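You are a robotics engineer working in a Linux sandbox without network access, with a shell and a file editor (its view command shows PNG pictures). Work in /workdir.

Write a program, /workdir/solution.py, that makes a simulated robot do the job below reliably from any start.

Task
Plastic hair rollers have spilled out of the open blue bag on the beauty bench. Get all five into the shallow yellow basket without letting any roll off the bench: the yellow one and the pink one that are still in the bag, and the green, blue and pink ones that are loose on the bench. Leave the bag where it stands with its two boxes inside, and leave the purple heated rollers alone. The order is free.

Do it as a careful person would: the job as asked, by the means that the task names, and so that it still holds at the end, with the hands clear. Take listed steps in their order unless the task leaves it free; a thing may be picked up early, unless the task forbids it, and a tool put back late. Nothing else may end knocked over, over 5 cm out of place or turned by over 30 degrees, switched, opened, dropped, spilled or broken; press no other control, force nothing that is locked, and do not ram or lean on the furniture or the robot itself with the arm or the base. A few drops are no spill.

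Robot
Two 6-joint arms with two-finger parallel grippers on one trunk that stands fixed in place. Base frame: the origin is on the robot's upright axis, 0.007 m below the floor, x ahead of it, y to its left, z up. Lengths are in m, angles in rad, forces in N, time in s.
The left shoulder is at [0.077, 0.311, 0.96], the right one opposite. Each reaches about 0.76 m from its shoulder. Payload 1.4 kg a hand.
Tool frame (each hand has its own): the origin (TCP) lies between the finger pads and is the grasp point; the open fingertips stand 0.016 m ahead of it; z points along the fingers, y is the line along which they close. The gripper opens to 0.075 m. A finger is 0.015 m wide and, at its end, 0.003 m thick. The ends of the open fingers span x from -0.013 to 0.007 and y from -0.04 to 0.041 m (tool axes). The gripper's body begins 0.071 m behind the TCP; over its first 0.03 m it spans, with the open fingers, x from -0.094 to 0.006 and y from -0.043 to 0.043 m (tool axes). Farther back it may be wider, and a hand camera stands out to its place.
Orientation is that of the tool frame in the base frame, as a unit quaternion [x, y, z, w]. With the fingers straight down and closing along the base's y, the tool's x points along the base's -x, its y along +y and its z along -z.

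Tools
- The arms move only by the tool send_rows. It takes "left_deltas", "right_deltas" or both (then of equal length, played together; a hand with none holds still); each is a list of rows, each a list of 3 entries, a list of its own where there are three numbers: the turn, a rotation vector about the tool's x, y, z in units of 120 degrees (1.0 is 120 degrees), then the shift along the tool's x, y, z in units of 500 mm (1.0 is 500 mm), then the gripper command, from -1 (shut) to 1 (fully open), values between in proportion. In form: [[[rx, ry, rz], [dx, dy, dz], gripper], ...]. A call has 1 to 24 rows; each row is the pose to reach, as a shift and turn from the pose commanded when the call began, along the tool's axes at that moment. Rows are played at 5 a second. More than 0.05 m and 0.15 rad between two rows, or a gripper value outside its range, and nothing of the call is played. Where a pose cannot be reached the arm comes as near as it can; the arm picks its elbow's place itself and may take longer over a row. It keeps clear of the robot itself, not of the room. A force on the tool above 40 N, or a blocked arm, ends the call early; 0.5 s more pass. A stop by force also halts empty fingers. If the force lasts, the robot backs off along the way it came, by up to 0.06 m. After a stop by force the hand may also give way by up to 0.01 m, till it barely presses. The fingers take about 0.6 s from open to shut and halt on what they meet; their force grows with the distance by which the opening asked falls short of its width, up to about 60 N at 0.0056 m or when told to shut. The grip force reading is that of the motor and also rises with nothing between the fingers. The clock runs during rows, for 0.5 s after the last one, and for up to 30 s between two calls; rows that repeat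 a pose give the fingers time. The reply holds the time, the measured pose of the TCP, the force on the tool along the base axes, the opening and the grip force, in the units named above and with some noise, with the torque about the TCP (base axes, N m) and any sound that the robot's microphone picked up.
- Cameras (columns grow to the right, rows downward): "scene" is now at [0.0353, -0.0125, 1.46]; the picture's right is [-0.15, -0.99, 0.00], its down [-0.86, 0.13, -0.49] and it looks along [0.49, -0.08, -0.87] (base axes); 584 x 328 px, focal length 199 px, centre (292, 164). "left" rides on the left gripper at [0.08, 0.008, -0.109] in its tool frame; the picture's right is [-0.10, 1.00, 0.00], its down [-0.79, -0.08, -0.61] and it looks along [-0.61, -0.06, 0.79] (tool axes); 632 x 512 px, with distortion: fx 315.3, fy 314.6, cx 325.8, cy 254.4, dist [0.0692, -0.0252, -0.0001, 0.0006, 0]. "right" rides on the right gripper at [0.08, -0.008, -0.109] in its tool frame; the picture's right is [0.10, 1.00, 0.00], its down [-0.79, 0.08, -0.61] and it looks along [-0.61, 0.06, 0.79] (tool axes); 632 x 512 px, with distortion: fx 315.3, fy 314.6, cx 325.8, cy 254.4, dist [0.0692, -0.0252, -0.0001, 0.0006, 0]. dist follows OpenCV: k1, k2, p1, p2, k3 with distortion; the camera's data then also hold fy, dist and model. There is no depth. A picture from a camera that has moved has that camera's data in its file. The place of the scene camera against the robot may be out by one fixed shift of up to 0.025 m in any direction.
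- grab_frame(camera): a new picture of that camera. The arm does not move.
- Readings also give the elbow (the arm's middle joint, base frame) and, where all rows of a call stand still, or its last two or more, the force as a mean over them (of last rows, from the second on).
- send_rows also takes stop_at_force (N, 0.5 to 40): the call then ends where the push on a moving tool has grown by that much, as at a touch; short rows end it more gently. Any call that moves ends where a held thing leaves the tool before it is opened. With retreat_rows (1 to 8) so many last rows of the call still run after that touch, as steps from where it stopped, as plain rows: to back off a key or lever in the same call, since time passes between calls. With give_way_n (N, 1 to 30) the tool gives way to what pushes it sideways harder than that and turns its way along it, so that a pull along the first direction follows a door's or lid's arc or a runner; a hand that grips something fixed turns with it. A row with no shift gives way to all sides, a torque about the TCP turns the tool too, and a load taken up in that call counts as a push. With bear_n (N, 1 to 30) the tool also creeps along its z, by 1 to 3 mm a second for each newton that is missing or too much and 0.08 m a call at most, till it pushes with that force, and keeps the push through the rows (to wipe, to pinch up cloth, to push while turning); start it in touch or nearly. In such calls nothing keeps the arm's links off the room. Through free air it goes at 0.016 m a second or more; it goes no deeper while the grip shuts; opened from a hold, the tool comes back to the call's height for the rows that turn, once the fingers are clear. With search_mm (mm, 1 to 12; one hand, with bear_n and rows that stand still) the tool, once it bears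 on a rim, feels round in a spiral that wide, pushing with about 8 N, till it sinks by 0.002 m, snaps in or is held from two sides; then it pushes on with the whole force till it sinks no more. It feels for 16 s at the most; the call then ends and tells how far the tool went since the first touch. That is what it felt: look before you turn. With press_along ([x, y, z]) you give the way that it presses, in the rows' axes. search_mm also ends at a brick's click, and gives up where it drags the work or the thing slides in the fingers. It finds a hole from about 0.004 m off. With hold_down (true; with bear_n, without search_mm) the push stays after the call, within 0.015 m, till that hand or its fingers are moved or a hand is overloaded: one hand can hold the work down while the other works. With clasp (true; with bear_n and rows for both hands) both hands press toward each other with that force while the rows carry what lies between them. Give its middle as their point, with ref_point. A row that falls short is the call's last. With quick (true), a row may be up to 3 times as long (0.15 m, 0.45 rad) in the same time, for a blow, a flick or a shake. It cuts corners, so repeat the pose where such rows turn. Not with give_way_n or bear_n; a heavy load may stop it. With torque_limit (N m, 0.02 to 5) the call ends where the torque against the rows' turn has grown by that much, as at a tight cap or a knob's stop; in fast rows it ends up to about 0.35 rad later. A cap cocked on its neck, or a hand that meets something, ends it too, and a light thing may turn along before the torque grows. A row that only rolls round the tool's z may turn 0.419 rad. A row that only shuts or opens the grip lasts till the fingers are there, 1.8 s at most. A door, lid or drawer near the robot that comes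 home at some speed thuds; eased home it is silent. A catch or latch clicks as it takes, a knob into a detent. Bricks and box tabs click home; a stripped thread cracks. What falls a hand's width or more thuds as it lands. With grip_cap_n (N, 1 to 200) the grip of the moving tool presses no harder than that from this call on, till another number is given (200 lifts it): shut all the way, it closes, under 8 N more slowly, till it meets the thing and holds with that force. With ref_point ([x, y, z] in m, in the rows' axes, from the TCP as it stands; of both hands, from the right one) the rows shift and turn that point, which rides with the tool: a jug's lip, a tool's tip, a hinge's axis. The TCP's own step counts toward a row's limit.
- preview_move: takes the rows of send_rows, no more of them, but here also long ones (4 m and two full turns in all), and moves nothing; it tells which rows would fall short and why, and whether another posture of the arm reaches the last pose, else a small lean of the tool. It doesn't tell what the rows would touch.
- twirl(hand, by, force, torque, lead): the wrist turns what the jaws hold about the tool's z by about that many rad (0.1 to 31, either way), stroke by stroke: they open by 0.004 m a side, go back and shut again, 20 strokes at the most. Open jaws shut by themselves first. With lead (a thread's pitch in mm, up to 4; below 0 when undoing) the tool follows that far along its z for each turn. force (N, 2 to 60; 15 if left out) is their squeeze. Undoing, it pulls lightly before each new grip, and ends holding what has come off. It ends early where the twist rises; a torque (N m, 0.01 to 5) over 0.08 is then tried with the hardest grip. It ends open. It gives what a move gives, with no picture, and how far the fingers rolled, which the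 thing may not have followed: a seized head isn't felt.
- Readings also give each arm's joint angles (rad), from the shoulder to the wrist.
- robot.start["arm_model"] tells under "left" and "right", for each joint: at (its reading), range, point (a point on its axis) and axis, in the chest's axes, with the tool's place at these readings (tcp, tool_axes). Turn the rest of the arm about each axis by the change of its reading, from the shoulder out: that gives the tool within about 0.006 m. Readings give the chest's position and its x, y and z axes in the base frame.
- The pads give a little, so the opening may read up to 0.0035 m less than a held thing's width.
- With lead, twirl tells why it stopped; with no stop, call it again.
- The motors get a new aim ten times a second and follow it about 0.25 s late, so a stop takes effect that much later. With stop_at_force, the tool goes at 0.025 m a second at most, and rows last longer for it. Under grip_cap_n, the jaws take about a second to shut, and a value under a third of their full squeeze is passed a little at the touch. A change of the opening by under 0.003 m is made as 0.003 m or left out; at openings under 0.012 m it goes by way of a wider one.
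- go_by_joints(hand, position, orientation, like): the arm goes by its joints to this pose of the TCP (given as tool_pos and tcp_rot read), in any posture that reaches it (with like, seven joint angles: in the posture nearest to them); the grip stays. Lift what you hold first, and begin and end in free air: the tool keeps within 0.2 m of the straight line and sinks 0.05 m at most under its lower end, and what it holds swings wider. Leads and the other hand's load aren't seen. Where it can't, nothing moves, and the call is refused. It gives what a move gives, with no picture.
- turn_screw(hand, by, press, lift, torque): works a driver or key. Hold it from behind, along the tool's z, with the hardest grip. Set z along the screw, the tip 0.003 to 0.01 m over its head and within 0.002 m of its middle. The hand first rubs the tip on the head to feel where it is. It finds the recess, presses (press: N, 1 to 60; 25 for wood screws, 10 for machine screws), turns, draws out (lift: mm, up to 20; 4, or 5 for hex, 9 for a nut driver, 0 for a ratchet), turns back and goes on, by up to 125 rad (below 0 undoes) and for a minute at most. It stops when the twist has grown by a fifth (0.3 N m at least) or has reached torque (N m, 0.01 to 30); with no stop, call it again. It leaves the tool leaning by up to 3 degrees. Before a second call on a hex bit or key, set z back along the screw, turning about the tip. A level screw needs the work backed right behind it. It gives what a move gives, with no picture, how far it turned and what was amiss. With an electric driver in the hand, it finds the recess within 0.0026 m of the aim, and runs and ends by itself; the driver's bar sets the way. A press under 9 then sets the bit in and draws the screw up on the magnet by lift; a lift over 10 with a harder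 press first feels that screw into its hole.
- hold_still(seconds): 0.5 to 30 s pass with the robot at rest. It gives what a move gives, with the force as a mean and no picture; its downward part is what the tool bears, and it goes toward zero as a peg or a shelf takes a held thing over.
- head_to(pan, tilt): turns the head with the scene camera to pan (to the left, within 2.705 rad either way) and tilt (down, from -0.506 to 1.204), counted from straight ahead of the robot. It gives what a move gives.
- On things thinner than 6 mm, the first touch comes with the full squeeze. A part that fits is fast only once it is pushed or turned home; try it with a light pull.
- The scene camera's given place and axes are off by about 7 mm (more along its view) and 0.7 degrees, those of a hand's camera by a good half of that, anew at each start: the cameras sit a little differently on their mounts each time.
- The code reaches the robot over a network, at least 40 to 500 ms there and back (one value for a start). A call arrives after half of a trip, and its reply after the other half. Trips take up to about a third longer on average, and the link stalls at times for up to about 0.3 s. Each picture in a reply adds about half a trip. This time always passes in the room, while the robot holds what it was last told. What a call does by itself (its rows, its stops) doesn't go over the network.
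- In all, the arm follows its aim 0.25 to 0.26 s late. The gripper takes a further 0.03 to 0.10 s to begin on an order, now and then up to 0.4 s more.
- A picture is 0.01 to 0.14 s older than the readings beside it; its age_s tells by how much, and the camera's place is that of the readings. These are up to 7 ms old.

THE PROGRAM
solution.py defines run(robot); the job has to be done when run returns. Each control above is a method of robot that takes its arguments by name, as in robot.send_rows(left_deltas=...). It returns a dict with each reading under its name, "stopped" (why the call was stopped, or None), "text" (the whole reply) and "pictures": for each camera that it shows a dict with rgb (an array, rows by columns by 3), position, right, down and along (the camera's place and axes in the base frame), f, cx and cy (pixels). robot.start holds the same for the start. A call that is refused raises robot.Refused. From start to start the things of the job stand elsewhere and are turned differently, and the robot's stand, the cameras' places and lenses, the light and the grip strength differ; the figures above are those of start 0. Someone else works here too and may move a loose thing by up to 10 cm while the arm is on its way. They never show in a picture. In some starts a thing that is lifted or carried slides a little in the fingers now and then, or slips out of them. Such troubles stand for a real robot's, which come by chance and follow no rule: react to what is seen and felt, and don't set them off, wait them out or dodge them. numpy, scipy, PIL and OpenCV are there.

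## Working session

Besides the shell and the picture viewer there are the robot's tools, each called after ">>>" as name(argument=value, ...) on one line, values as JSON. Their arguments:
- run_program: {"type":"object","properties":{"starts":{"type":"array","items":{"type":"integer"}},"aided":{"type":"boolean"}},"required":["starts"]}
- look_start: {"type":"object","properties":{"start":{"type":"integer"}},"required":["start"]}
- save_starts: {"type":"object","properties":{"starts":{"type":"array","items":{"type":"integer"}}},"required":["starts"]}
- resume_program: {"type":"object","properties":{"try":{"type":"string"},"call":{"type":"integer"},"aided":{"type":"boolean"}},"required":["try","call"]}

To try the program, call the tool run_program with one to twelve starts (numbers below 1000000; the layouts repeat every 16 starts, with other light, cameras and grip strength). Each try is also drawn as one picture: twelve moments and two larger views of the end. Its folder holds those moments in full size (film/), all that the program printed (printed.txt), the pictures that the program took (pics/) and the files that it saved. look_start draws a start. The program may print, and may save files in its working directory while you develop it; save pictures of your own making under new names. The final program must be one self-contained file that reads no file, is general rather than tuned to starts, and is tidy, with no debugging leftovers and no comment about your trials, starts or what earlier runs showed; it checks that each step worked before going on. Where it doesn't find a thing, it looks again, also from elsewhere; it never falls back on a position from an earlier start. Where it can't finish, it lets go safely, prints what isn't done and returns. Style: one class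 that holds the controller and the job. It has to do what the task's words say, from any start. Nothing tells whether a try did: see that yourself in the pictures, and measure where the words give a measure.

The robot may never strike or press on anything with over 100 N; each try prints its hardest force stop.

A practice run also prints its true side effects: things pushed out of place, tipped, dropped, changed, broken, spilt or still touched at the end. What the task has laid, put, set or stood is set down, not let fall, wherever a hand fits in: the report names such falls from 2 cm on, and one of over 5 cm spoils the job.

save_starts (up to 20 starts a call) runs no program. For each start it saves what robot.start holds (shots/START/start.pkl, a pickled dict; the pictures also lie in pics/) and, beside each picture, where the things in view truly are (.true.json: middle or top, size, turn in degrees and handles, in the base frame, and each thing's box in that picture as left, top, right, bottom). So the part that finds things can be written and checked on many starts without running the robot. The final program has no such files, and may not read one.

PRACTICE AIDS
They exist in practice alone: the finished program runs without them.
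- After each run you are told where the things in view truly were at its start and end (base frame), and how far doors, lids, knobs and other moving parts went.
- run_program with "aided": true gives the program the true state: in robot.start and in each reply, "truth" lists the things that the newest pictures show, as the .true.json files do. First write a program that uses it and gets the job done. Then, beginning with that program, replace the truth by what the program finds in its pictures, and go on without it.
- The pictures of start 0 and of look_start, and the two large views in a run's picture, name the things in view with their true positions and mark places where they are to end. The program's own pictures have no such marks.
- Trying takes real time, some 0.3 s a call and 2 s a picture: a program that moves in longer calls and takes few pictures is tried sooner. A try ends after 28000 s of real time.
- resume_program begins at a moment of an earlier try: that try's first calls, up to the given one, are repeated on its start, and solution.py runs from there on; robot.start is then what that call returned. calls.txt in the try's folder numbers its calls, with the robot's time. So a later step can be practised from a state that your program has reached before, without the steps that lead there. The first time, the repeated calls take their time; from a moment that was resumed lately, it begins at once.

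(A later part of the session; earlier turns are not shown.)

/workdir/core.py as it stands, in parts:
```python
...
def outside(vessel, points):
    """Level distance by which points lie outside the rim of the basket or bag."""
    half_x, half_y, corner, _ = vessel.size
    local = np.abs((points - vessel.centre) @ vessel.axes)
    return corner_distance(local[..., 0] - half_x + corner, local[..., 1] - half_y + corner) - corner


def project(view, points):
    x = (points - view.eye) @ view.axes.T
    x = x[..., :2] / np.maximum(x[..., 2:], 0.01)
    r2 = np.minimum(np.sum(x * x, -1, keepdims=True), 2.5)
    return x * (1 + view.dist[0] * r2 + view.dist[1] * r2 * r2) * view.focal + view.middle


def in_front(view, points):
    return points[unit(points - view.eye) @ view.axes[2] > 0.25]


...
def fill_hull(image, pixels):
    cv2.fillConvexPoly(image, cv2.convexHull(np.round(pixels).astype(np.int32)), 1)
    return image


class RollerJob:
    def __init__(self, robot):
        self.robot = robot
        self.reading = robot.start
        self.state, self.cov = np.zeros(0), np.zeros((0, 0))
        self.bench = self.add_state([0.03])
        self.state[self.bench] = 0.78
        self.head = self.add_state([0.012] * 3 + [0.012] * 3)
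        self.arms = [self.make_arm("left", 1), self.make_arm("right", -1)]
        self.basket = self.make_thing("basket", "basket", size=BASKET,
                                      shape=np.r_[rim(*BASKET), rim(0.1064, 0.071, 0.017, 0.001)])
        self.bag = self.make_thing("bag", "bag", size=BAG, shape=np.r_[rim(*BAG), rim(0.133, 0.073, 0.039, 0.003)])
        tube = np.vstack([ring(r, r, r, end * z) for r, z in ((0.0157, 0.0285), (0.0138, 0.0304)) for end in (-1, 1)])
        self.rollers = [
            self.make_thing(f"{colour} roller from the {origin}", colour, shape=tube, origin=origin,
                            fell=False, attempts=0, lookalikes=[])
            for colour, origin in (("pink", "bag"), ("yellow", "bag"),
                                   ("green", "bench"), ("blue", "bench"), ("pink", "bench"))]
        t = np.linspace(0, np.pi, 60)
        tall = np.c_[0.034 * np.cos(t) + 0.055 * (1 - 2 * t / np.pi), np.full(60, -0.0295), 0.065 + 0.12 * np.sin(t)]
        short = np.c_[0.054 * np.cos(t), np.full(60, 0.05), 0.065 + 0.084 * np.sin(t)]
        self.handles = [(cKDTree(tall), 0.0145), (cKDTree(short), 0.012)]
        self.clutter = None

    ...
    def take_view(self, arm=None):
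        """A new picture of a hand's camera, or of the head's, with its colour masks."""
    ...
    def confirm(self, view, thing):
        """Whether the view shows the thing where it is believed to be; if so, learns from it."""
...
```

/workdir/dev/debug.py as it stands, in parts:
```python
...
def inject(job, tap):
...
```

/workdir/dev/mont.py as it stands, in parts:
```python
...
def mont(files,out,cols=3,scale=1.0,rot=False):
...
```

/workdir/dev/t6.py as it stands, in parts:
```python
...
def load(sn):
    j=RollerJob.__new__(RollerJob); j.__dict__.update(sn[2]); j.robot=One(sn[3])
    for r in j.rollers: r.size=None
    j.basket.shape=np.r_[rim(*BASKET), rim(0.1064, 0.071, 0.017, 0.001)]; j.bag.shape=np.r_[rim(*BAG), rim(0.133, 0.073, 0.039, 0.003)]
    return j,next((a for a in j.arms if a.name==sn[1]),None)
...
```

View /workdir/runs/008_start8/film.png

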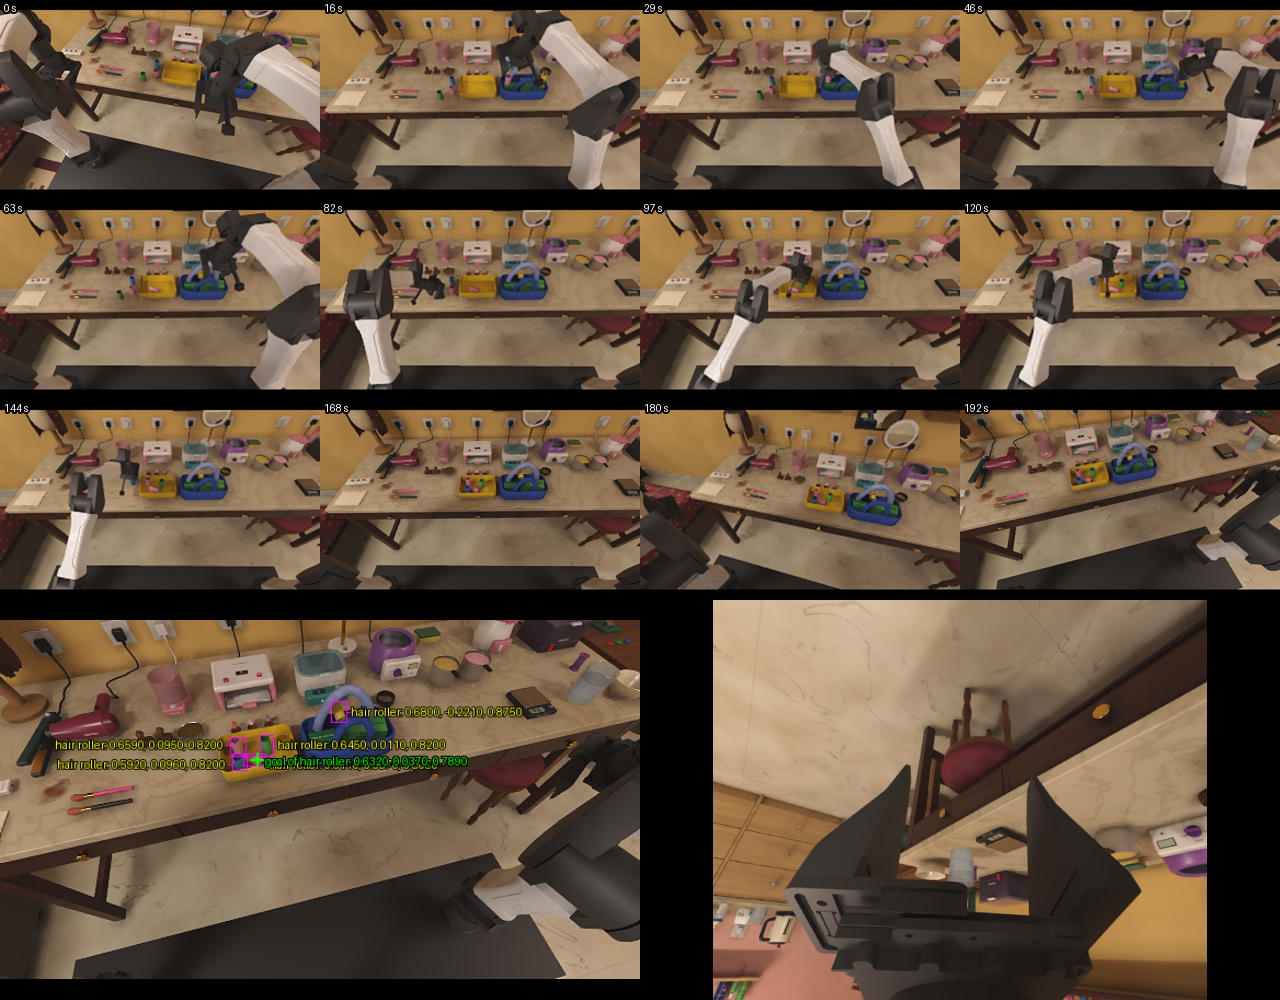

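```bash
cd /workdir && for s in 102; do echo "=== $s"; grep -vE "find_fing" runs/008_start$s/trace.txt | sed -E 's/ \| .*//; s/ cpu[0-9.]*//; s/ roller from the//; s/ F \[.*//' | cut -c1-150; done
```

```text
=== 102
[1 t4.0] follow True [[170, -520, 250]] miss [-1.1, 0.9, 0.4]
[2 t8.1] follow True [[170, 520, 250]] miss [-0.4, -0.1, -0.6]
[4 t9.4] look_over_bench True basket:0.99 bag:0.77 pink:1.00 yellow:0.82 green:1.00 blue:1.00 pink:0.94 bench 0.7832
      basket [614.2, -23.2, 0.0] az1.00 err[15.2, 8.8]
      bag [619.1, -266.3, 0.0] az1.00
      pink b [604.9, -170.6, 106.0] az1.00 err[6.9, 10.4, 7.2]
      yellow [629.5, -368.9, 105.9] az1.00 err[20.5, 4.1, -8.9]
      green  [600.0, 112.1, 30.0] az1.00 err[16.0, 11.1, -0.8]
      blue b [518.9, 257.0, 30.0] az1.00 err[14.9, 14.0, -0.8]
      pink b [616.7, 228.6, 30.0] az1.00 err[16.7, 14.6, -0.8]
[4 t9.4] choose_grasp == pink bag right head -23 tilt 34 open 0.064 off [1.8, -0.8, 14.0] room 15.6
[5 t17.1] follow True [[169, -519, 247], [475, -130, 267], [475, -130, 267]] miss [0.7, -0.9, -5.2]
[6 t17.1] look right True basket [605.5, -24.4, 0.1] az1.00 err[6.5, 7.6]
[6 t17.1] fetch pink bag False
[6 t17.1] choose_grasp == pink bag right head -35 tilt 38 open 0.064 off [1.6, -1.2, 14.0] room 14.6
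[7 t21.0] follow True [[481, -125, 259], [577, -155, 176], [577, -155, 176]] miss [-0.3, 0.9, 1.9]
[8 t21.0] look right True pink b [604.2, -174.5, 96.8] az1.00 err[6.2, 6.5, 1.0]
[9 t23.6] follow True [[606, -176, 111]] miss [0.1, -0.4, 2.0]
[10 t23.6] look right True pink b [603.8, -175.5, 96.6] az1.00 err[5.8, 5.5, 2.0]
[11 t25.1] follow True [[605, -177, 111]] miss [1.0, 0.7, 1.4]
[12 t28.8] set_jaws 0.000 -> 0.0312 16.4N
[13 t30.2] follow True [[605, -176, 132]] miss [-0.3, -0.6, 1.5]
[13 t30.2] choose_spot [14.4, 0.0, 4.0] head 41 tilt 44 room 11.3
[14 t34.6] follow True [[605, -176, 141], [619, -26, 141], [619, -26, 121]] miss [2.1, -0.3, 8.0]
[15 t34.6] check_hold None [8.5, 0.2, 7.4] axis [-0.1  -0.08  0.99]
[15 t34.6] look right True basket [604.0, -27.7, 0.1] az1.00 err[5.0, 4.3]
[16 t37.2] follow True [[619, -26, 55]] miss [-0.1, -1.7, -5.4]
[17 t38.3] follow True [[619, -26, 55]] miss [0.2, 2.0, -4.4]
[18 t39.3] follow True [[619, -26, 55]] miss [-1.5, -1.1, -3.4]
[19 t40.6] follow True [[619, -26, 47]] miss [-3.2, -0.2, 1.0]
[20 t42.3] set_jaws 0.060 -> 0.0597 0.1N
[21 t44.2] follow True [[616, -27, 123]] miss [2.2, -0.6, 0.6]
[22 t44.2] look right True pink b [615.8, -25.9, 34.4] az0.99 err[3.8, -0.9, 4.9]
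[22 t44.2] fetch pink bag True
[22 t44.2] choose_grasp == yellow bag right head 40 tilt 42 open 0.064 off [1.5, 1.3, 14.0] room 16.1
[23 t50.3] follow True [[591, -45, 224], [564, -398, 224], [589, -403, 184]] miss [0.3, -3.3, 1.0]
[24 t50.3] look right True yellow [611.8, -375.0, 112.0] az1.00 err[3.8, -2.0, 1.0]
[25 t52.9] follow True [[613, -374, 126]] miss [0.3, 1.7, 1.8]
[26 t52.9] look right True yellow [611.8, -374.7, 112.0] az1.00 err[3.8, -1.7, 0.8]
[27 t54.6] follow True [[613, -373, 126]] miss [-0.8, 0.4, -0.5]
[28 t57.9] set_jaws 0.000 -> 0.0312 15.2N
[29 t59.4] follow True [[614, -373, 151]] miss [-1.4, 0.7, -3.4]
[29 t59.4] choose_spot [-28.8, -24.7, 4.0] head 40 tilt 42 room 10.9
[30 t65.0] follow True [[587, -369, 244], [553, -70, 244], [576, -59, 124]] miss [2.7, 0.4, 0.1]
[31 t65.0] check_hold None [11.3, 0.1, 9.3] axis [-0.  0.  1.]
[31 t65.0] look right True basket [602.6, -33.4, -0.0] az1.00 err[3.6, -1.4]
[32 t67.4] follow True [[577, -58, 57]] miss [-2.5, -1.6, 2.3]
[33 t68.9] follow True [[577, -58, 49]] miss [2.4, 2.3, 1.6]
[34 t70.1] set_jaws 0.060 -> 0.0601 0.0N
[35 t72.2] follow True [[579, -56, 125]] miss [-1.0, -0.5, -5.3]
[36 t72.2] look right True yellow [578.0, -56.5, 35.0] az1.00 err[4.0, -1.5, 3.0]
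[36 t72.2] fetch yellow bag True
[36 t72.2] choose_grasp == blue bench left head -7 tilt 34 open 0.064 off [2.0, -0.3, 14.0] room 22.5
[38 t80.1] follow True [[577, -58, 119], [170, -520, 244], [170, -520, 244]] miss [-0.7, 0.3, -2.4]
[39 t85.5] follow True [[170, 520, 243], [467, 86, 267], [467, 86, 267]] miss [-0.3, -1.3, -0.7]
[40 t85.5] look left True basket [602.2, -32.6, -0.2] az1.00 err[3.2, -0.6]
[40 t85.5] fetch blue bench False
[40 t85.5] choose_grasp == blue bench left head -7 tilt 34 open 0.064 off [2.0, -0.3, 14.0] room 22.9
[41 t89.2] follow True [[469, 87, 264], [478, 246, 109], [478, 246, 109]] miss [-0.3, 0.4, 1.6]
[42 t89.2] look left True blue b [504.7, 241.5, 30.5] az1.00 err[0.7, -1.5, 1.2]
[43 t91.8] follow True [[507, 241, 45]] miss [-2.4, -1.7, -2.0]
[44 t91.8] look left True blue b [505.0, 241.8, 30.5] az1.00 err[1.0, -1.2, 1.4]
[45 t93.2] follow True [[507, 242, 44]] miss [1.4, 0.7, -0.6]
[46 t96.5] set_jaws 0.000 -> 0.0296 16.1N
[47 t98.0] follow True [[509, 242, 71]] miss [-1.8, 0.5, -3.3]
[47 t98.0] choose_spot [-57.6, 12.3, 4.0] head -49 tilt 34 room 16.2
[48 t99.6] follow True [[508, 242, 88], [508, 242, 108], [510, 223, 109]] miss [0.1, 0.3, 2.2]
FAULT drop blue bench [510.4, 222.8, 108.8]
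[49 t100.8] set_jaws 0.036 -> 0.0359 0.1N
[50 t102.1] set_jaws 0.044 -> 0.0437 0.1N
[51 t103.4] follow True [[513, 204, 110], [516, 184, 111]] miss [0.5, 2.9, -1.0]
[52 t106.8] set_jaws 0.000 -> 0.0 16.9N
[53 t109.0] follow True [[516, 187, 109], [463, 192, 240], [463, 192, 240]] miss [1.0, -1.0, 3.0]
[54 t109.0] seek_roller True blue b [505.9, 225.1, 30.0] az1.00 err[2.9, -0.9, 0.7]
[54 t109.0] look left True blue b [505.9, 225.1, 30.0] az1.00 err[2.9, -0.9, 0.7]
[54 t109.0] look_after_fall None
[54 t109.0] fetch blue bench False
[54 t109.0] choose_grasp == blue bench left head -10 tilt 34 open 0.064 off [1.9, -0.3, 14.0] room 22.5
[55 t112.3] follow True [[464, 191, 243], [477, 230, 109], [477, 230, 109]] miss [-0.6, -1.4, -2.0]
[56 t112.3] look left True blue b [505.2, 224.9, 29.9] az1.00 err[2.2, -1.1, 0.9]
[57 t114.7] follow True [[507, 225, 44]] miss [-3.1, -0.2, -0.5]
[58 t114.7] look left True blue b [505.0, 224.9, 30.0] az1.00 err[2.0, -1.1, 1.2]
[59 t116.4] follow True [[507, 225, 44]] miss [4.1, -0.3, 1.6]
[60 t117.5] follow True [[507, 225, 44]] miss [-2.6, 0.4, -2.1]
[61 t118.5] follow True [[507, 225, 44]] miss [-0.9, -0.5, -1.4]
[62 t121.8] set_jaws 0.000 -> 0.03 15.3N
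[63 t123.3] follow True [[506, 224, 68]] miss [0.5, -0.3, -0.3]
[63 t123.3] choose_spot [-57.6, 12.3, 4.0] head -34 tilt 34 room 15.3
[64 t127.0] follow True [[507, 224, 107], [544, -24, 122], [544, -24, 122]] miss [-1.1, 1.2, 4.9]
[65 t127.0] check_hold None [8.3, 0.0, 9.1] axis [-0.01  0.01  1.  ]
[65 t127.0] look left True basket [601.3, -32.6, -0.2] az1.00 err[2.3, -0.6]
[66 t129.4] follow True [[545, -24, 54]] miss [1.6, 1.0, -2.3]
[67 t130.7] follow True [[545, -24, 46]] miss [-0.3, 0.6, 0.5]
[68 t131.9] set_jaws 0.060 -> 0.0601 0.1N
[69 t133.8] follow True [[544, -24, 122]] miss [1.5, -1.1, -4.0]
[70 t133.8] look left True blue b [543.3, -22.6, 34.2] az1.00 err[3.3, -1.6, 1.5]
[70 t133.8] fetch blue bench True
[70 t133.8] choose_grasp == pink bench left head -9 tilt 50 open 0.064 off [2.0, -0.3, 14.0] room 24.0
[71 t137.8] follow True [[545, -25, 116], [554, 221, 109], [554, 221, 109]] miss [-3.2, -0.4, 2.3]
[72 t137.8] look left True pink b [601.4, 213.0, 30.2] az1.00 err[1.4, -1.0, 1.3]
[73 t140.8] follow True [[603, 213, 44]] miss [1.7, -0.9, 0.5]
[74 t140.8] look left True pink b [601.4, 213.0, 30.2] az1.00 err[1.4, -1.0, 1.3]
[75 t142.2] follow True [[603, 213, 44]] miss [1.8, -0.6, 1.1]
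[76 t143.3] follow True [[603, 213, 44]] miss [-0.3, 0.4, -1.9]
[77 t146.6] set_jaws 0.000 -> 0.0312 15.5N
[78 t148.1] follow True [[603, 214, 66]] miss [1.0, 0.1, 0.0]
[78 t148.1] choose_spot [0.0, 37.0, 4.0] head -74 tilt 50 room 3.9
[79 t152.5] follow True [[604, 214, 126], [600, 3, 126], [600, 3, 120]] miss [-2.0, 1.4, 1.4]
[80 t152.5] check_hold None [8.0, -0.0, 5.7] axis [-0.   -0.01  1.  ]
[80 t152.5] look left True basket [601.3, -32.6, -0.3] az1.00 err[2.3, -0.6]
[81 t155.3] follow True [[600, 4, 52]] miss [0.0, 0.4, 1.8]
[82 t156.8] follow True [[600, 4, 44]] miss [2.0, 0.3, 0.5]
[83 t158.1] set_jaws 0.048 -> 0.0484 0.1N
[84 t160.2] follow True [[602, 4, 119]] miss [0.1, -1.8, -2.6]
[85 t160.2] look left True pink b [601.5, 1.4, 33.5] az1.00 err[2.5, -3.6, 0.8]
[85 t160.2] fetch pink bench True
[85 t160.2] choose_grasp == green bench right head 25 tilt 54 open 0.054 off [1.8, 0.9, 14.0] room 10.9
[87 t169.0] follow True [[602, 4, 116], [170, 520, 245], [170, 520, 245]] miss [1.2, 1.2, 4.0]
FAULT move green bench [-36.9, 47.9, 0.0]
[89 t176.8] follow True [[171, -521, 242], [500, 125, 109], [500, 125, 109]] miss [5.1, -2.3, -1.9]
[90 t176.8] seek_roller True green  [585.9, 99.3, 30.0] az1.00 err[1.9, -1.7, 1.2]
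[90 t176.8] look right True green  [585.9, 99.3, 30.0] az1.00 err[1.9, -1.7, 1.2]
[90 t176.8] fetch green bench False
[90 t176.8] choose_grasp == green bench right head 25 tilt 54 open 0.054 off [1.8, 0.8, 14.0] room 10.1
[91 t180.0] follow True [[505, 123, 106], [537, 76, 109], [537, 76, 109]] miss [0.3, -1.7, -3.9]
[92 t180.0] look right True green  [586.3, 100.4, 30.0] az1.00 err[2.3, -0.6, 1.4]
[93 t182.9] follow True [[588, 101, 44]] miss [-3.5, 3.4, 4.6]
[94 t184.0] follow True [[588, 101, 44]] miss [-0.2, 0.1, -0.6]
[95 t184.0] look right True green  [586.4, 100.5, 30.0] az1.00 err[2.4, -0.5, 1.3]
[96 t187.2] set_jaws 0.000 -> 0.0296 14.2N
[97 t188.6] follow True [[588, 101, 68]] miss [-0.4, -1.7, -7.0]
FAULT basket [31.8, -7.8, 0.0]
[97 t188.6] choose_spot [72.0, -24.7, 4.0] head 5 tilt 60 room 3.1
[98 t192.2] follow True [[588, 100, 81], [588, 100, 101], [588, 100, 121], [588, 100, 141], [600, 84, 141], [612, 68, 141], [624, 52, 141], [636, 36, 
FAULT drop green bench [671.3, -12.1, 141.3]
   NOTE 99 heard: thud
   SOUND 99 thud
[99 t193.3] set_jaws 0.036 -> 0.0359 0.0N
[100 t194.6] follow True [[683, -28, 141], [695, -44, 141]] miss [-1.8, -2.7, -3.1]
[101 t197.4] set_jaws 0.000 -> 0.0 0.0N
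[102 t200.3] follow True [[695, -46, 138], [504, -114, 280], [504, -114, 280]] miss [0.5, 2.3, -1.6]
[103 t200.3] seek_roller True green  [605.2, -200.6, 91.6] az0.00 err[31.2, -145.6, 57.2]
[103 t200.3] look right True green  [605.2, -200.6, 91.6] az0.00 err[31.2, -145.6, 57.2]
[103 t200.3] look_after_fall None
[103 t200.3] fetch green bench False
[103 t200.3] choose_grasp == green bench None
[104 t206.2] follow True [[529, -118, 281], [170, -520, 246], [170, -520, 246]] miss [-0.5, -2.5, -2.2]
[105 t206.2] seek_vessel True basket [602.2, -34.6, -0.0] az1.00
[105 t206.2] seek_roller True green  [560.5, -199.0, 91.9] az0.00 err[-13.5, -144.0, 57.4]
[105 t206.2] look_over_bench True basket:0.90 bag:0.82 pink:0.92 yellow:0.82 blue:1.00 pink:0.75 green:0.62 bench 0.7835
      basket [602.1, -35.2, -0.0] az1.00
      bag [608.3, -276.9, 0.2] az1.00
      pink b [615.5, -26.4, 34.9] az1.00 err[3.5, -1.4, 0.4]
      yellow [579.0, -56.5, 35.5] az1.00 err[5.0, -1.5, 1.0]
      green  [560.5, -199.0, 91.9] az0.00 err[-13.5, -144.0, 57.4]
      blue b [542.6, -22.6, 34.2] az1.00 err[1.6, -1.6, -0.3]
      pink b [601.7, 4.7, 35.8] az1.00 err[2.7, -0.3, 1.3]
[105 t206.2] choose_grasp == green bench right head -47 tilt 50 open 0.060 off [-11.1, 8.5, 6.0] room 3.0
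[106 t213.1] follow True [[169, -523, 244], [515, -154, 163], [515, -154, 163]] miss [-0.8, 1.3, 2.3]
[107 t213.1] seek_roller True green  [552.8, -269.3, 91.5] az0.00 err[-21.2, -214.3, 56.9]
[107 t213.1] look right True green  [552.8, -269.3, 91.5] az0.00 err[-21.2, -214.3, 56.9]
[107 t213.1] fetch green bench False
[107 t213.1] choose_grasp == green bench right head -56 tilt 38 open 0.060 off [7.9, -11.6, 6.0] room 1.2
[108 t216.2] follow True [[494, -147, 159], [541, -252, 163], [541, -252, 163]] miss [1.0, -3.4, 2.7]
[109 t216.2] seek_roller True green  [576.0, -192.1, 82.3] az0.00 err[2.0, -137.1, 47.8]
[109 t216.2] look right True green  [576.0, -192.1, 82.3] az0.00 err[2.0, -137.1, 47.8]
[109 t216.2] fetch green bench False
[109 t216.2] choose_grasp == green bench None
[110 t221.7] follow True [[542, -255, 187], [170, -520, 247], [170, -520, 247]] miss [1.1, 2.6, -3.8]
[111 t221.7] seek_roller True green  [617.9, -225.0, 26.0] az-0.00 err[43.9, -170.0, -8.5]
[111 t221.7] look_over_bench True basket:0.91 bag:0.82 pink:0.89 yellow:0.83 blue:1.00 pink:0.75 green:0.64 bench 0.7834
      basket [601.9, -34.6, -0.1] az1.00
      bag [608.4, -277.0, 0.3] az1.00
      pink b [615.6, -26.3, 35.0] az1.00 err[3.6, -1.3, 0.4]
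      yellow [581.0, -57.3, 32.1] az1.00 err[7.0, -2.3, -2.5]
      green  [617.9, -225.0, 26.0] az-0.00 err[43.9, -170.0, -8.5]
      blue b [542.6, -22.6, 33.9] az1.00 err[1.6, -1.6, -0.7]
      pink b [601.6, 4.8, 35.8] az1.00 err[2.6, -0.2, 1.2]
[111 t221.7] choose_grasp == green bench None
[113 t223.7] look_over_bench True basket:0.89 bag:0.82 pink:0.88 yellow:0.84 green:0.65 blue:1.00 pink:0.70 bench 0.7835
      basket [601.9, -34.5, -0.1] az1.00
      bag [608.5, -276.9, 0.3] az1.00
      pink b [615.7, -26.6, 35.1] az1.00 err[3.7, -1.6, 0.5]
      yellow [581.5, -57.0, 31.8] az1.00 err[7.5, -2.0, -2.7]
      green  [614.1, -224.3, 29.1] az-0.00 err[40.1, -169.3, -5.4]
      blue b [542.2, -22.7, 34.1] az1.00 err[1.2, -1.7, -0.4]
      pink b [601.3, 4.7, 35.8] az1.00 err[2.3, -0.3, 1.2]
[114 t228.3] follow True [[171, -517, 243], [484, -234, 263], [484, -234, 263]] miss [-2.8, 1.1, -0.3]
[115 t228.3] look right False green  [614.1, -224.2, 29.1] az-0.00 err[40.1, -169.2, -5.4]
[116 t229.9] follow True [[476, -233, 265], [484, -234, 263], [484, -234, 263]] miss [-1.4, -0.3, -0.4]
[117 t229.9] look right False green  [614.1, -224.2, 29.1] az-0.00 err[40.1, -169.2, -5.5]
[118 t232.6] follow True [[482, -233, 263], [451, -100, 271], [451, -100, 271]] miss [2.0, -0.0, 2.2]
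[119 t232.6] seek_roller True green  [559.8, -193.8, 102.4] az0.00 err[-14.2, -138.8, 68.2]
[119 t232.6] look right True green  [559.8, -193.8, 102.4] az0.00 err[-14.2, -138.8, 68.2]
[119 t232.6] search green bench True
[119 t232.6] choose_grasp == green bench None
[120 t238.2] follow True [[455, -103, 273], [170, -520, 246], [170, -520, 246]] miss [-1.0, -1.3, -1.1]
[122 t239.7] seek_roller True green  [576.4, -368.9, 92.0] az-0.00 err[2.4, -313.9, 57.8]
[122 t239.7] look_over_bench True basket:0.88 bag:0.81 pink:0.87 yellow:0.87 blue:1.00 pink:0.73 green:0.71 bench 0.7838
      basket [601.8, -34.3, -0.0] az1.00
      bag [608.7, -277.1, 0.3] az1.00
      pink b [615.3, -26.4, 34.8] az1.00 err[3.3, -1.4, 0.5]
      yellow [578.3, -56.6, 33.0] az1.00 err[4.3, -1.6, -1.3]
      green  [576.4, -368.9, 92.0] az-0.00 err[2.4, -313.9, 57.8]
      blue b [543.9, -22.6, 33.5] az1.00 err[2.9, -1.6, -0.7]
      pink b [603.0, 5.0, 33.6] az1.00 err[4.0, -0.0, -0.6]
[123 t244.4] follow True [[169, -521, 245], [477, -348, 255], [477, -348, 255]] miss [0.9, -0.9, -0.3]
[124 t244.4] look right False green  [576.4, -368.9, 92.0] az-0.00 err[2.4, -313.9, 57.8]
[125 t246.4] follow True [[479, -347, 256], [448, -344, 263], [448, -344, 263]] miss [1.1, -0.1, 2.1]
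[126 t246.4] look right False green  [576.4, -368.9, 92.0] az-0.00 err[2.4, -313.9, 57.7]
[127 t249.8] follow True [[449, -343, 265], [451, -100, 271], [451, -100, 271]] miss [-2.2, -0.1, -2.6]
[128 t249.8] look right False green  [576.4, -368.9, 92.0] az-0.00 err[2.4, -313.9, 57.8]
[129 t251.3] follow True [[449, -103, 268], [451, -100, 271], [451, -100, 271]] miss [0.0, -1.6, -0.0]
[130 t251.3] look right False green  [576.4, -368.9, 92.0] az-0.00 err[2.4, -313.9, 57.8]
[131 t256.8] follow True [[451, -101, 271], [170, -520, 246], [170, -520, 246]] miss [1.6, 2.7, -1.2]
[132 t262.3] follow True [[171, 521, 249], [458, 45, 271], [458, 45, 271]] miss [3.1, -0.1, -4.6]
[133 t262.3] look left False green  [576.6, -368.6, 92.0] az-0.00 err[2.6, -313.6, 57.9]
[134 t263.9] follow True [[462, 43, 267], [458, 45, 271], [458, 45, 271]] miss [-1.6, 0.7, -2.2]
[135 t263.9] look left False green  [576.6, -368.6, 91.9] az-0.00 err[2.6, -313.6, 57.9]
[136 t269.9] follow True [[455, 45, 268], [170, 520, 246], [170, 520, 246]] miss [-0.3, -2.5, -2.9]
[137 t274.2] follow True [[172, -517, 246], [507, -274, 255], [507, -274, 255]] miss [2.0, -2.7, 1.8]
[138 t274.2] look right False green  [576.6, -368.6, 92.0] az-0.00 err[2.6, -313.6, 57.9]
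[139 t276.0] follow True [[509, -276, 256], [478, -275, 263], [478, -275, 263]] miss [2.3, -0.5, 1.2]
[140 t276.0] look right False green  [576.6, -368.6, 92.0] az-0.00 err[2.6, -313.6, 57.9]
[141 t280.7] follow True [[481, -275, 264], [170, -520, 246], [170, -520, 246]] miss [0.7, -3.5, -1.8]
[142 t285.1] follow True [[170, 517, 243], [500, 240, 255], [500, 240, 255]] miss [0.3, 4.4, -0.2]
[143 t285.1] look left False green  [576.6, -368.6, 92.0] az-0.00 err[2.6, -313.6, 57.9]
[144 t286.8] follow True [[502, 243, 258], [471, 243, 263], [471, 243, 263]] miss [-1.5, -1.1, 2.0]
[145 t286.8] look left False green  [576.7, -368.6, 92.0] az-0.00 err[2.7, -313.6, 57.9]
[146 t291.6] follow True [[470, 243, 265], [170, 520, 246], [170, 520, 246]] miss [1.1, -4.7, -8.4]
[147 t295.5] follow True [[171, -524, 244], [491, -470, 263], [491, -470, 263]] miss [-3.0, 4.5, 1.7]
[148 t295.5] look right False green  [576.7, -368.6, 92.0] az-0.00 err[2.7, -313.6, 57.9]
[149 t297.1] follow True [[488, -465, 265], [491, -470, 263], [491, -470, 263]] miss [1.3, 0.8, 0.2]
[150 t297.1] look right False green  [576.7, -368.6, 92.0] az-0.00 err[2.7, -313.6, 57.9]
[150 t297.1] search green bench False
[150 t297.1] choose_grasp == green bench right head -23 tilt 34 open 0.060 off [13.7, -3.1, 6.0] room 1.3
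[151 t299.9] follow True [[493, -468, 263], [562, -360, 163], [562, -360, 163]] miss [1.3, -1.7, 0.2]
[152 t299.9] look right False green  [576.7, -368.6, 92.0] az-0.00 err[2.7, -313.6, 57.9]
[152 t299.9] fetch green bench False
[153 t305.3] follow True [[563, -361, 183], [170, -520, 246], [170, -520, 246]] miss [-2.2, 2.0, -3.9]
[154 t305.3] look_over_bench True basket:0.90 bag:0.81 pink:0.91 yellow:0.87 blue:1.00 pink:0.75 bench 0.7840
      basket [601.9, -33.5, -0.1] az1.00 err[2.9, -1.5]
      bag [609.0, -276.9, 0.3] az1.00
      pink b [614.3, -26.3, 35.5] az1.00 err[2.3, -1.3, 1.5]
      yellow [577.7, -56.7, 34.2] az1.00 err[3.7, -1.7, 0.2]
      green  None
      blue b [543.5, -22.7, 34.8] az1.00 err[2.5, -1.7, 0.8]
      pink b [601.6, 4.3, 35.4] az1.00 err[2.6, -0.7, 1.4]
[155 t310.0] follow True [[168, -518, 242], [478, -348, 255], [478, -348, 255]] miss [-1.9, 0.7, -0.1]
[156 t310.0] seek_roller True green  [673.9, -11.5, 34.0] az1.00 err[1.9, -1.5, 0.0]
[156 t310.0] look right True green  [673.9, -11.5, 34.0] az1.00 err[1.9, -1.5, 0.0]
[156 t310.0] search green bench True
[157 t314.6] follow True [[476, -349, 255], [170, -520, 246], [170, -520, 246]] miss [-1.4, 1.4, 3.1]
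All five rollers are in the basket.
```

```bash
cd /workdir && ls runs/008_start3/pics | head -80 | tr '\n' ' '; cat dev/snap.py; cat dev/t6.py; cat dev/mont.py; cat dev/t7.py
```

```text
000_left.json 000_left.png 000_right.json 000_right.png 000_scene.json 000_scene.png 005_scene.json 005_scene.png 008_right.json 008_right.png 010_right.json 010_right.png 013_right.json 013_right.png 027_right.json 027_right.png 030_right.json 030_right.png 032_right.json 032_right.png 034_right.json 034_right.png 046_right.json 046_right.png 050_left.json 050_left.png 053_left.json 053_left.png 055_left.json 055_left.png 059_left.json 059_left.png 066_left.json 066_left.png 072_left.json 072_left.png 075_left.json 075_left.png 077_left.json 077_left.png 082_left.json 082_left.png 088_left.json 088_left.png 091_left.json 091_left.png 093_left.json 093_left.png 099_left.json 099_left.png 105_left.json 105_left.png 108_scene.json 108_scene.png 110_scene.json 110_scene.png 112_right.json 112_right.png 116_scene.json 116_scene.png 118_right.json 118_right.png # replay a run with the code that made it; store the job's state before each look
import sys,pickle,glob,copy,importlib.util
from multiprocessing import Pool
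spec=importlib.util.spec_from_file_location('s',sys.argv[1]); S=importlib.util.module_from_spec(spec); spec.loader.exec_module(S)
class Done(BaseException): pass
class Replay:
    Refused=KeyError
    def __init__(s,st,log): s.start=st; s.log=log; s.i=0
    def __getattr__(s,n):
        def f(**k):
            if s.i>=min(len(s.log),260) or s.log[s.i][0]!=n: raise Done
            s.i+=1; return s.log[s.i-1][2]
        return f
def go(d):
    st,log=pickle.load(open(d+'/log.pkl','rb')); r=Replay(st,log); job=S.RollerJob(r); snaps=[]
    tv=job.take_view
    def take(arm=None):
        s=copy.deepcopy({k:v for k,v in job.__dict__.items() if k not in('robot','take_view','clutter')}); s['clutter']=job.clutter
        v=tv(arm); snaps.append((r.i,arm and arm.name,s,log[r.i-1][2])); return v
    job.take_view=take
    try: job.run()
    except Done: pass
    pickle.dump(snaps,open(d+'/snaps.pkl','wb')); print(d,r.i,len(log),len(snaps))
Pool(2).map(go,sorted(glob.glob(sys.argv[2])))
import sys,pickle,glob; sys.path.insert(0,'.'); sys.path.insert(0,'dev')
from solution import *
from mont import mont
class One:
    def __init__(s,o): s.o=o
    def grab_frame(s,camera): return s.o
def load(sn):
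    j=RollerJob.__new__(RollerJob); j.__dict__.update(sn[2]); j.robot=One(sn[3])
    for r in j.rollers: r.size=None
    j.basket.shape=np.r_[rim(*BASKET), rim(0.1064, 0.071, 0.017, 0.001)]; j.bag.shape=np.r_[rim(*BAG), rim(0.133, 0.073, 0.039, 0.003)]
    return j,next((a for a in j.arms if a.name==sn[1]),None)
def draw(j,v,things):
    im=(v.rgb.clip(0,1)*255).astype(np.uint8).copy()
    for t in j.known(things):
        b=in_front(v,t.shape@t.axes.T+t.centre)
        if len(b)>8:
            for p in project(v,j.outline(v,b)[0]): cv2.circle(im,tuple(int(x) for x in p),1,(255,255,255),-1)
    return im
if __name__=='__main__':
  ims=[]
  for d in sorted(glob.glob('runs/006_*')):
    out=[];n=0
    for sn in pickle.load(open(d+'/snaps.pkl','rb')):
        j,arm=load(sn)
        if arm and arm.held and j.pose(arm)[0][2]<0.16:
            v=j.take_view(arm); j.check_hold(v); fs=[]; f0=j.fit
            j.fit=lambda *a:(fs.append(f0(*a)),fs[-1])[1]
            ok=j.confirm(v,j.basket)
            if not ok:
                out.append(f'{sn[0]}:v{j.share_in_view(v,j.basket):.2f} c{j.coloured_share(v,j.basket):.2f}'+(f' s{fs[0].seen:.2f} q{fs[0].quality:.2f}' if fs else ''))
                if len(out)%7==1: ims.append(draw(j,v,[j.basket]+j.rollers))
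            else: n+=1
    print(d,n,len(out),out[::4])
  for i,im in enumerate(ims[:12]): cv2.imwrite(f'/tmp/m{i:02d}.png',im[...,::-1])
import sys
from PIL import Image, ImageDraw
def mont(files,out,cols=3,scale=1.0,rot=False):
    ims=[Image.open(f).convert('RGB') if isinstance(f,str) else Image.fromarray(f) for f in files]
    if rot: ims=[i.rotate(180) for i in ims]
    ims=[i.resize((int(i.width*scale),int(i.height*scale)),Image.LANCZOS) for i in ims]
    w=max(i.width for i in ims);h=max(i.height for i in ims)
    W=Image.new('RGB',(w*cols,h*((len(ims)+cols-1)//cols)))
    for k,(i,f) in enumerate(zip(ims,files)):
        if isinstance(f,str): ImageDraw.Draw(i).text((3,3),f.replace('runs/','').replace('pics/',''),fill=(255,255,0))
        W.paste(i,((k%cols)*w,(k//cols)*h))
    W.save(out)
if __name__=='__main__':
    mont(sys.argv[4:],sys.argv[1],int(sys.argv[2]),float(sys.argv[3]))
# dry run of the planner from the first head look
import sys; sys.path.insert(0,'dev')
from t6 import *
def dry(j):
    out=[]
    for _ in range(5):
        t=time.process_time(); best=None
        for g in filter(None,map(j.choose_grasp,j.waiting())):
            if best is None or g.room>best.room: best=g
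            if best.room>0.008: break
        if best is None: out.append('NOGRASP'); break
        g=best; r=g.roller; arm=g.arm
        arm.held=Record(roller=r,centre=-g.offset@g.axes,axes=g.axes.T@r.axes,span=g.span); r.centre=None
        s=j.choose_spot(arm); arm.held=None
        if s is None: out.append('NOSPOT'); break
        r.centre=j.basket.centre+j.basket.axes@s.local+HALF*UP; r.axes=np.eye(3)
        out.append(f'{r.colour[0]}{arm.name[0]} t{g.tilt/DEG:.0f}/{np.degrees(np.arccos(-s.axes[2,2])):.0f} g{g.room*1e3:.0f} s{s.room*1e3:.0f} {time.process_time()-t:.1f}s')
    return ' | '.join(out)
if __name__=='__main__':
  for d in sorted(glob.glob('runs/00[67]_*')):
    j,arm=load(pickle.load(open(d+'/snaps.pkl','rb'))[2]); print(d[9:],dry(j))
```

```bash
cd /workdir && cp solution.py /tmp/sol008.py && python3 dev/snap.py /tmp/sol008.py 'runs/008_*' && python3 - <<'E'
import sys; sys.path.insert(0,'dev')
from t6 import *
ims=[]
for d,cs in (('3',(36,90)),('8',(32,96)),('102',(103,128))):
    for sn in pickle.load(open(f'runs/008_start{d}/snaps.pkl','rb')):
        if sn[0] in cs: ims.append(sn[3]['pictures'][sn[1]]['rgb'])
mont(ims,'/tmp/a.png',3,0.85)
E
```

```text
runs/008_start102 89 157 22
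runs/008_start5 54 109 15
runs/008_start8 52 102 13
runs/008_start0 14 90 4
runs/008_start13 40 117 11
runs/008_start3 40 96 10
```

View /tmp/a.png

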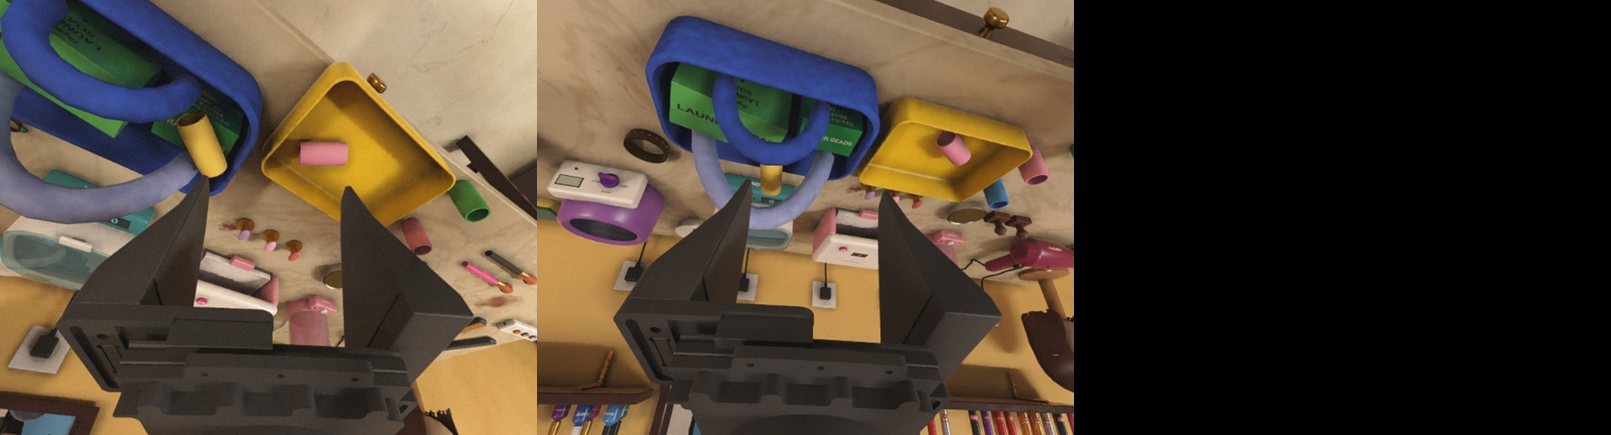

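```bash
cd /workdir && python3 - <<'E'
s=open('dev/snap.py').read()
s=s.replace("    tv=job.take_view\n","    tv=job.take_view\n    if st.get('truth') and hasattr(S,'inject'): S.inject(job,r)\n")
s=s.replace("if k not in('robot','take_view','clutter')}","if k not in('robot','clutter') and not callable(v)}")
open('dev/snap.py','w').write(s)
E
python3 dev/snap.py /tmp/sol008.py 'runs/008_*' | grep -v FAULT; for s in 0 5 13; do echo "=== $s"; grep -E "FAULT|seek_|False|None$|fetch|search|put_back" runs/008_start$s/trace.txt | sed -E 's/ \| .*//; s/ cpu[0-9.]*//; s/ roller from the//; s/ F \[.*//' | cut -c1-130; done
```

```text
All five rollers are in the basket.
runs/008_start0 90 90 25
All five rollers are in the basket.
runs/008_start13 117 117 34
All five rollers are in the basket.
runs/008_start5 109 109 32
All five rollers are in the basket.
runs/008_start102 157 157 50
Not seen in the basket: yellow roller from the bag
runs/008_start3 96 96 28
Not seen in the basket: yellow roller from the bag
runs/008_start8 102 102 30
=== 0
[6 t15.9] fetch pink bag False
FAULT basket [-8.9, 60.4, 0.0]
FAULT drop pink bag [587.5, -56.5, 144.1]
[19 t40.7] seek_roller True pink b [633.4, -22.5, 20.0] az0.00 err[3.4, 2.5, 4.6]
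[19 t40.7] seek_vessel True basket [580.4, -28.9, 0.0] az1.00 err[3.4, 1.1]
[19 t40.7] look_after_fall None
[19 t40.7] fetch pink bag True
[21 t45.8] fetch yellow bag False
[32 t65.5] seek_roller True pink b [629.2, -22.8, 20.0] az0.00 err[-0.8, 2.2, 3.1]
[39 t76.1] fetch yellow bag True
[43 t89.0] fetch green bench False
[59 t113.9] fetch green bench True
FAULT move blue bench [-52.2, 55.4, 0.0]
[61 t119.3] seek_roller True blue b [633.0, 302.3, 30.0] az1.00 err[3.0, 1.3, 1.0]
[61 t119.3] fetch blue bench False
[75 t143.2] fetch blue bench True
FAULT drop pink bench [655.7, 43.1, 128.3]
[88 t168.9] seek_roller True pink b [677.8, 5.3, 20.0] az-0.00 err[14.8, -5.7, -10.0]
[88 t168.9] look_after_fall None
[88 t168.9] fetch pink bench True
=== 5
[6 t19.1] fetch pink bag False
[21 t51.3] fetch pink bag True
[23 t58.4] fetch yellow bag False
FAULT drop yellow bag [530.8, -93.4, 241.9]
[36 t88.5] seek_roller True yellow [529.7, -93.7, 30.0] az1.00 err[8.7, -5.7, 6.1]
[36 t88.5] look_after_fall None
[36 t88.5] fetch yellow bag False
[39 t101.2] fetch blue bench False
[53 t131.8] fetch yellow bag True
FAULT move blue bench [-48.4, 9.6, 0.0]
[55 t136.9] seek_roller True blue b [579.7, 253.0, 30.1] az1.00 err[6.7, -6.0, 2.5]
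[55 t136.9] fetch blue bench False
FAULT basket [29.3, -82.3, 0.0]
[64 t156.4] seek_roller True yellow [635.9, -0.3, 33.9] az1.00 err[3.9, -6.3, 2.1]
[64 t156.4] look left False basket [608.0, -47.8, -0.6] az1.00 err[35.0, -87.8]
[66 t160.5] look left False basket [608.0, -47.7, -0.6] az1.00 err[35.0, -87.7]
[68 t163.4] seek_roller True pink b [561.2, 17.3, 34.0] az1.00 err[5.2, -4.7, 1.9]
[68 t163.4] look left False basket [608.0, -47.7, -0.6] az1.00 err[35.0, -87.7]
[70 t167.0] seek_vessel True basket [577.0, 35.5, -0.0] az1.00 err[4.0, -4.5]
[77 t180.5] fetch blue bench True
[79 t184.6] seek_roller True pink b [560.9, 17.6, 34.1] az1.00 err[4.9, -4.4, 1.9]
FAULT drop green bench [560.7, 95.9, 128.1]
[90 t211.0] seek_roller True green  [535.5, 65.7, 19.9] az-0.00 err[4.5, -6.3, 4.0]
[90 t211.0] seek_roller True yellow [636.0, 0.4, 34.0] az1.00 err[4.0, -5.6, 2.1]
[90 t211.0] look_after_fall None
[90 t211.0] fetch green bench True
[106 t244.4] fetch pink bench True
=== 13
[6 t17.2] fetch pink bag False
[21 t44.5] fetch pink bag True
[35 t73.1] fetch yellow bag True
[39 t86.7] fetch green bench False
FAULT move green bench [-75.3, 21.6, 0.0]
[41 t90.1] seek_roller True green  [553.8, 232.2, 30.2] az1.00 err[0.8, -3.8, 3.8]
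[41 t90.1] fetch green bench False
FAULT drop green bench [557.5, 223.1, 109.2]
[54 t112.1] seek_roller True green  [499.3, 206.7, 16.0] az0.00 err[1.3, -3.3, 4.7]
[54 t112.1] look_after_fall None
[54 t112.1] fetch green bench False
[68 t136.0] fetch green bench True
FAULT basket [-6.2, 44.2, 0.0]
[77 t155.8] look left False basket [612.7, 114.8, -0.3] az1.00 err[-4.3, 39.8]
[79 t159.4] seek_vessel True basket [618.0, 71.1, 0.0] az1.00 err[1.0, -3.9]
[86 t170.9] fetch blue bench True
FAULT drop pink bench [700.9, 344.9, 101.5]
[98 t193.1] seek_roller True pink b [698.4, 344.1, 30.1] az1.00 err[2.4, -2.9, 3.3]
[98 t193.1] look_after_fall None
[98 t193.1] fetch pink bench False
[111 t216.1] fetch pink bench True
[116 t228.4] search green bench True
```

```bash
cd /workdir && cat > dev/t10.py <<'E'
import sys; sys.path.insert(0,'dev')
from t6 import *
R={'hand':[], 'head':[]};B={'hand':[], 'head':[]}
for d in sorted(glob.glob('runs/00[78]_*')):
    for sn in pickle.load(open(d+'/snaps.pkl','rb'))[::2]:
        j,arm=load(sn)
        if j.bag.centre is None: continue
        v=j.take_view(arm); hsv=cv2.cvtColor(v.rgb,cv2.COLOR_RGB2HSV); k='hand' if arm else 'head'
        g=j.rollers[2]; gm=(hsv[...,0]>70)&(hsv[...,0]<170)&(hsv[...,1]>0.25)&(hsv[...,2]>0.08)&(v.covered==0)
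        gm=cv2.erode(np.uint8(gm),np.ones((3,3)))>0
        def area(t):
            p=in_front(v,t.shape@t.axes.T+t.centre)
            return (fill_hull(np.zeros_like(v.covered),project(v,p))>0)&gm if len(p)>8 else gm&False
        if g.centre is not None and outside(j.bag,g.centre)>0 and j.confirm(v,g):
            a=area(g)&~area(j.bag)
            if a.sum()>20: R[k].append(np.r_[np.percentile(hsv[a][:,0],[10,50,90]),np.percentile(hsv[a][:,1],[10,50,90]),np.median(hsv[a][:,2])])
        a=area(j.bag)
        if a.sum()>100: B[k].append(np.r_[np.percentile(hsv[a][:,0],[10,50,90]),np.percentile(hsv[a][:,1],[10,50,90]),np.median(hsv[a][:,2])])
np.set_printoptions(precision=2,suppress=True)
for k in R:
    print(k,'roller',len(R[k])); print(np.percentile(R[k],[0,5,50,95,100],axis=0)); print('boxes',len(B[k])); print(np.percentile(B[k],[0,5,50,95,100],axis=0))
E
python3 dev/t10.py
```

```text
hand roller 111
[[ 81.31  87.93  99.24   0.35   0.44   0.46   0.19]
 [ 86.83  96.41 103.44   0.38   0.45   0.48   0.22]
 [ 96.95 105.99 109.76   0.44   0.49   0.52   0.35]
 [105.33 110.59 114.84   0.48   0.54   0.59   0.47]
 [108.6  112.25 118.79   0.53   0.6    0.64   0.49]]
boxes 135
[[ 77.76 100.15 107.11   0.3    0.36   0.43   0.19]
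 [ 86.37 107.88 123.61   0.32   0.42   0.48   0.22]
 [101.93 120.49 139.72   0.36   0.46   0.54   0.28]
 [118.14 133.45 148.39   0.42   0.52   0.61   0.36]
 [132.65 146.06 157.42   0.59   0.6    0.62   0.43]]
head roller 8
[[ 91.82  97.07 106.45   0.39   0.44   0.46   0.21]
 [ 92.13  98.12 107.1    0.39   0.44   0.46   0.22]
 [ 99.36 104.25 110.4    0.41   0.46   0.5    0.29]
 [ 99.8  106.17 112.08   0.44   0.5    0.57   0.43]
 [ 99.83 106.28 112.32   0.44   0.5    0.59   0.44]]
boxes 13
[[109.11 119.35 134.98   0.36   0.42   0.5    0.27]
 [109.7  119.37 135.34   0.36   0.43   0.51   0.27]
 [111.78 121.96 137.63   0.38   0.45   0.54   0.32]
 [112.48 124.26 139.72   0.39   0.46   0.56   0.34]
 [112.58 124.35 140.09   0.4    0.46   0.57   0.34]]
```

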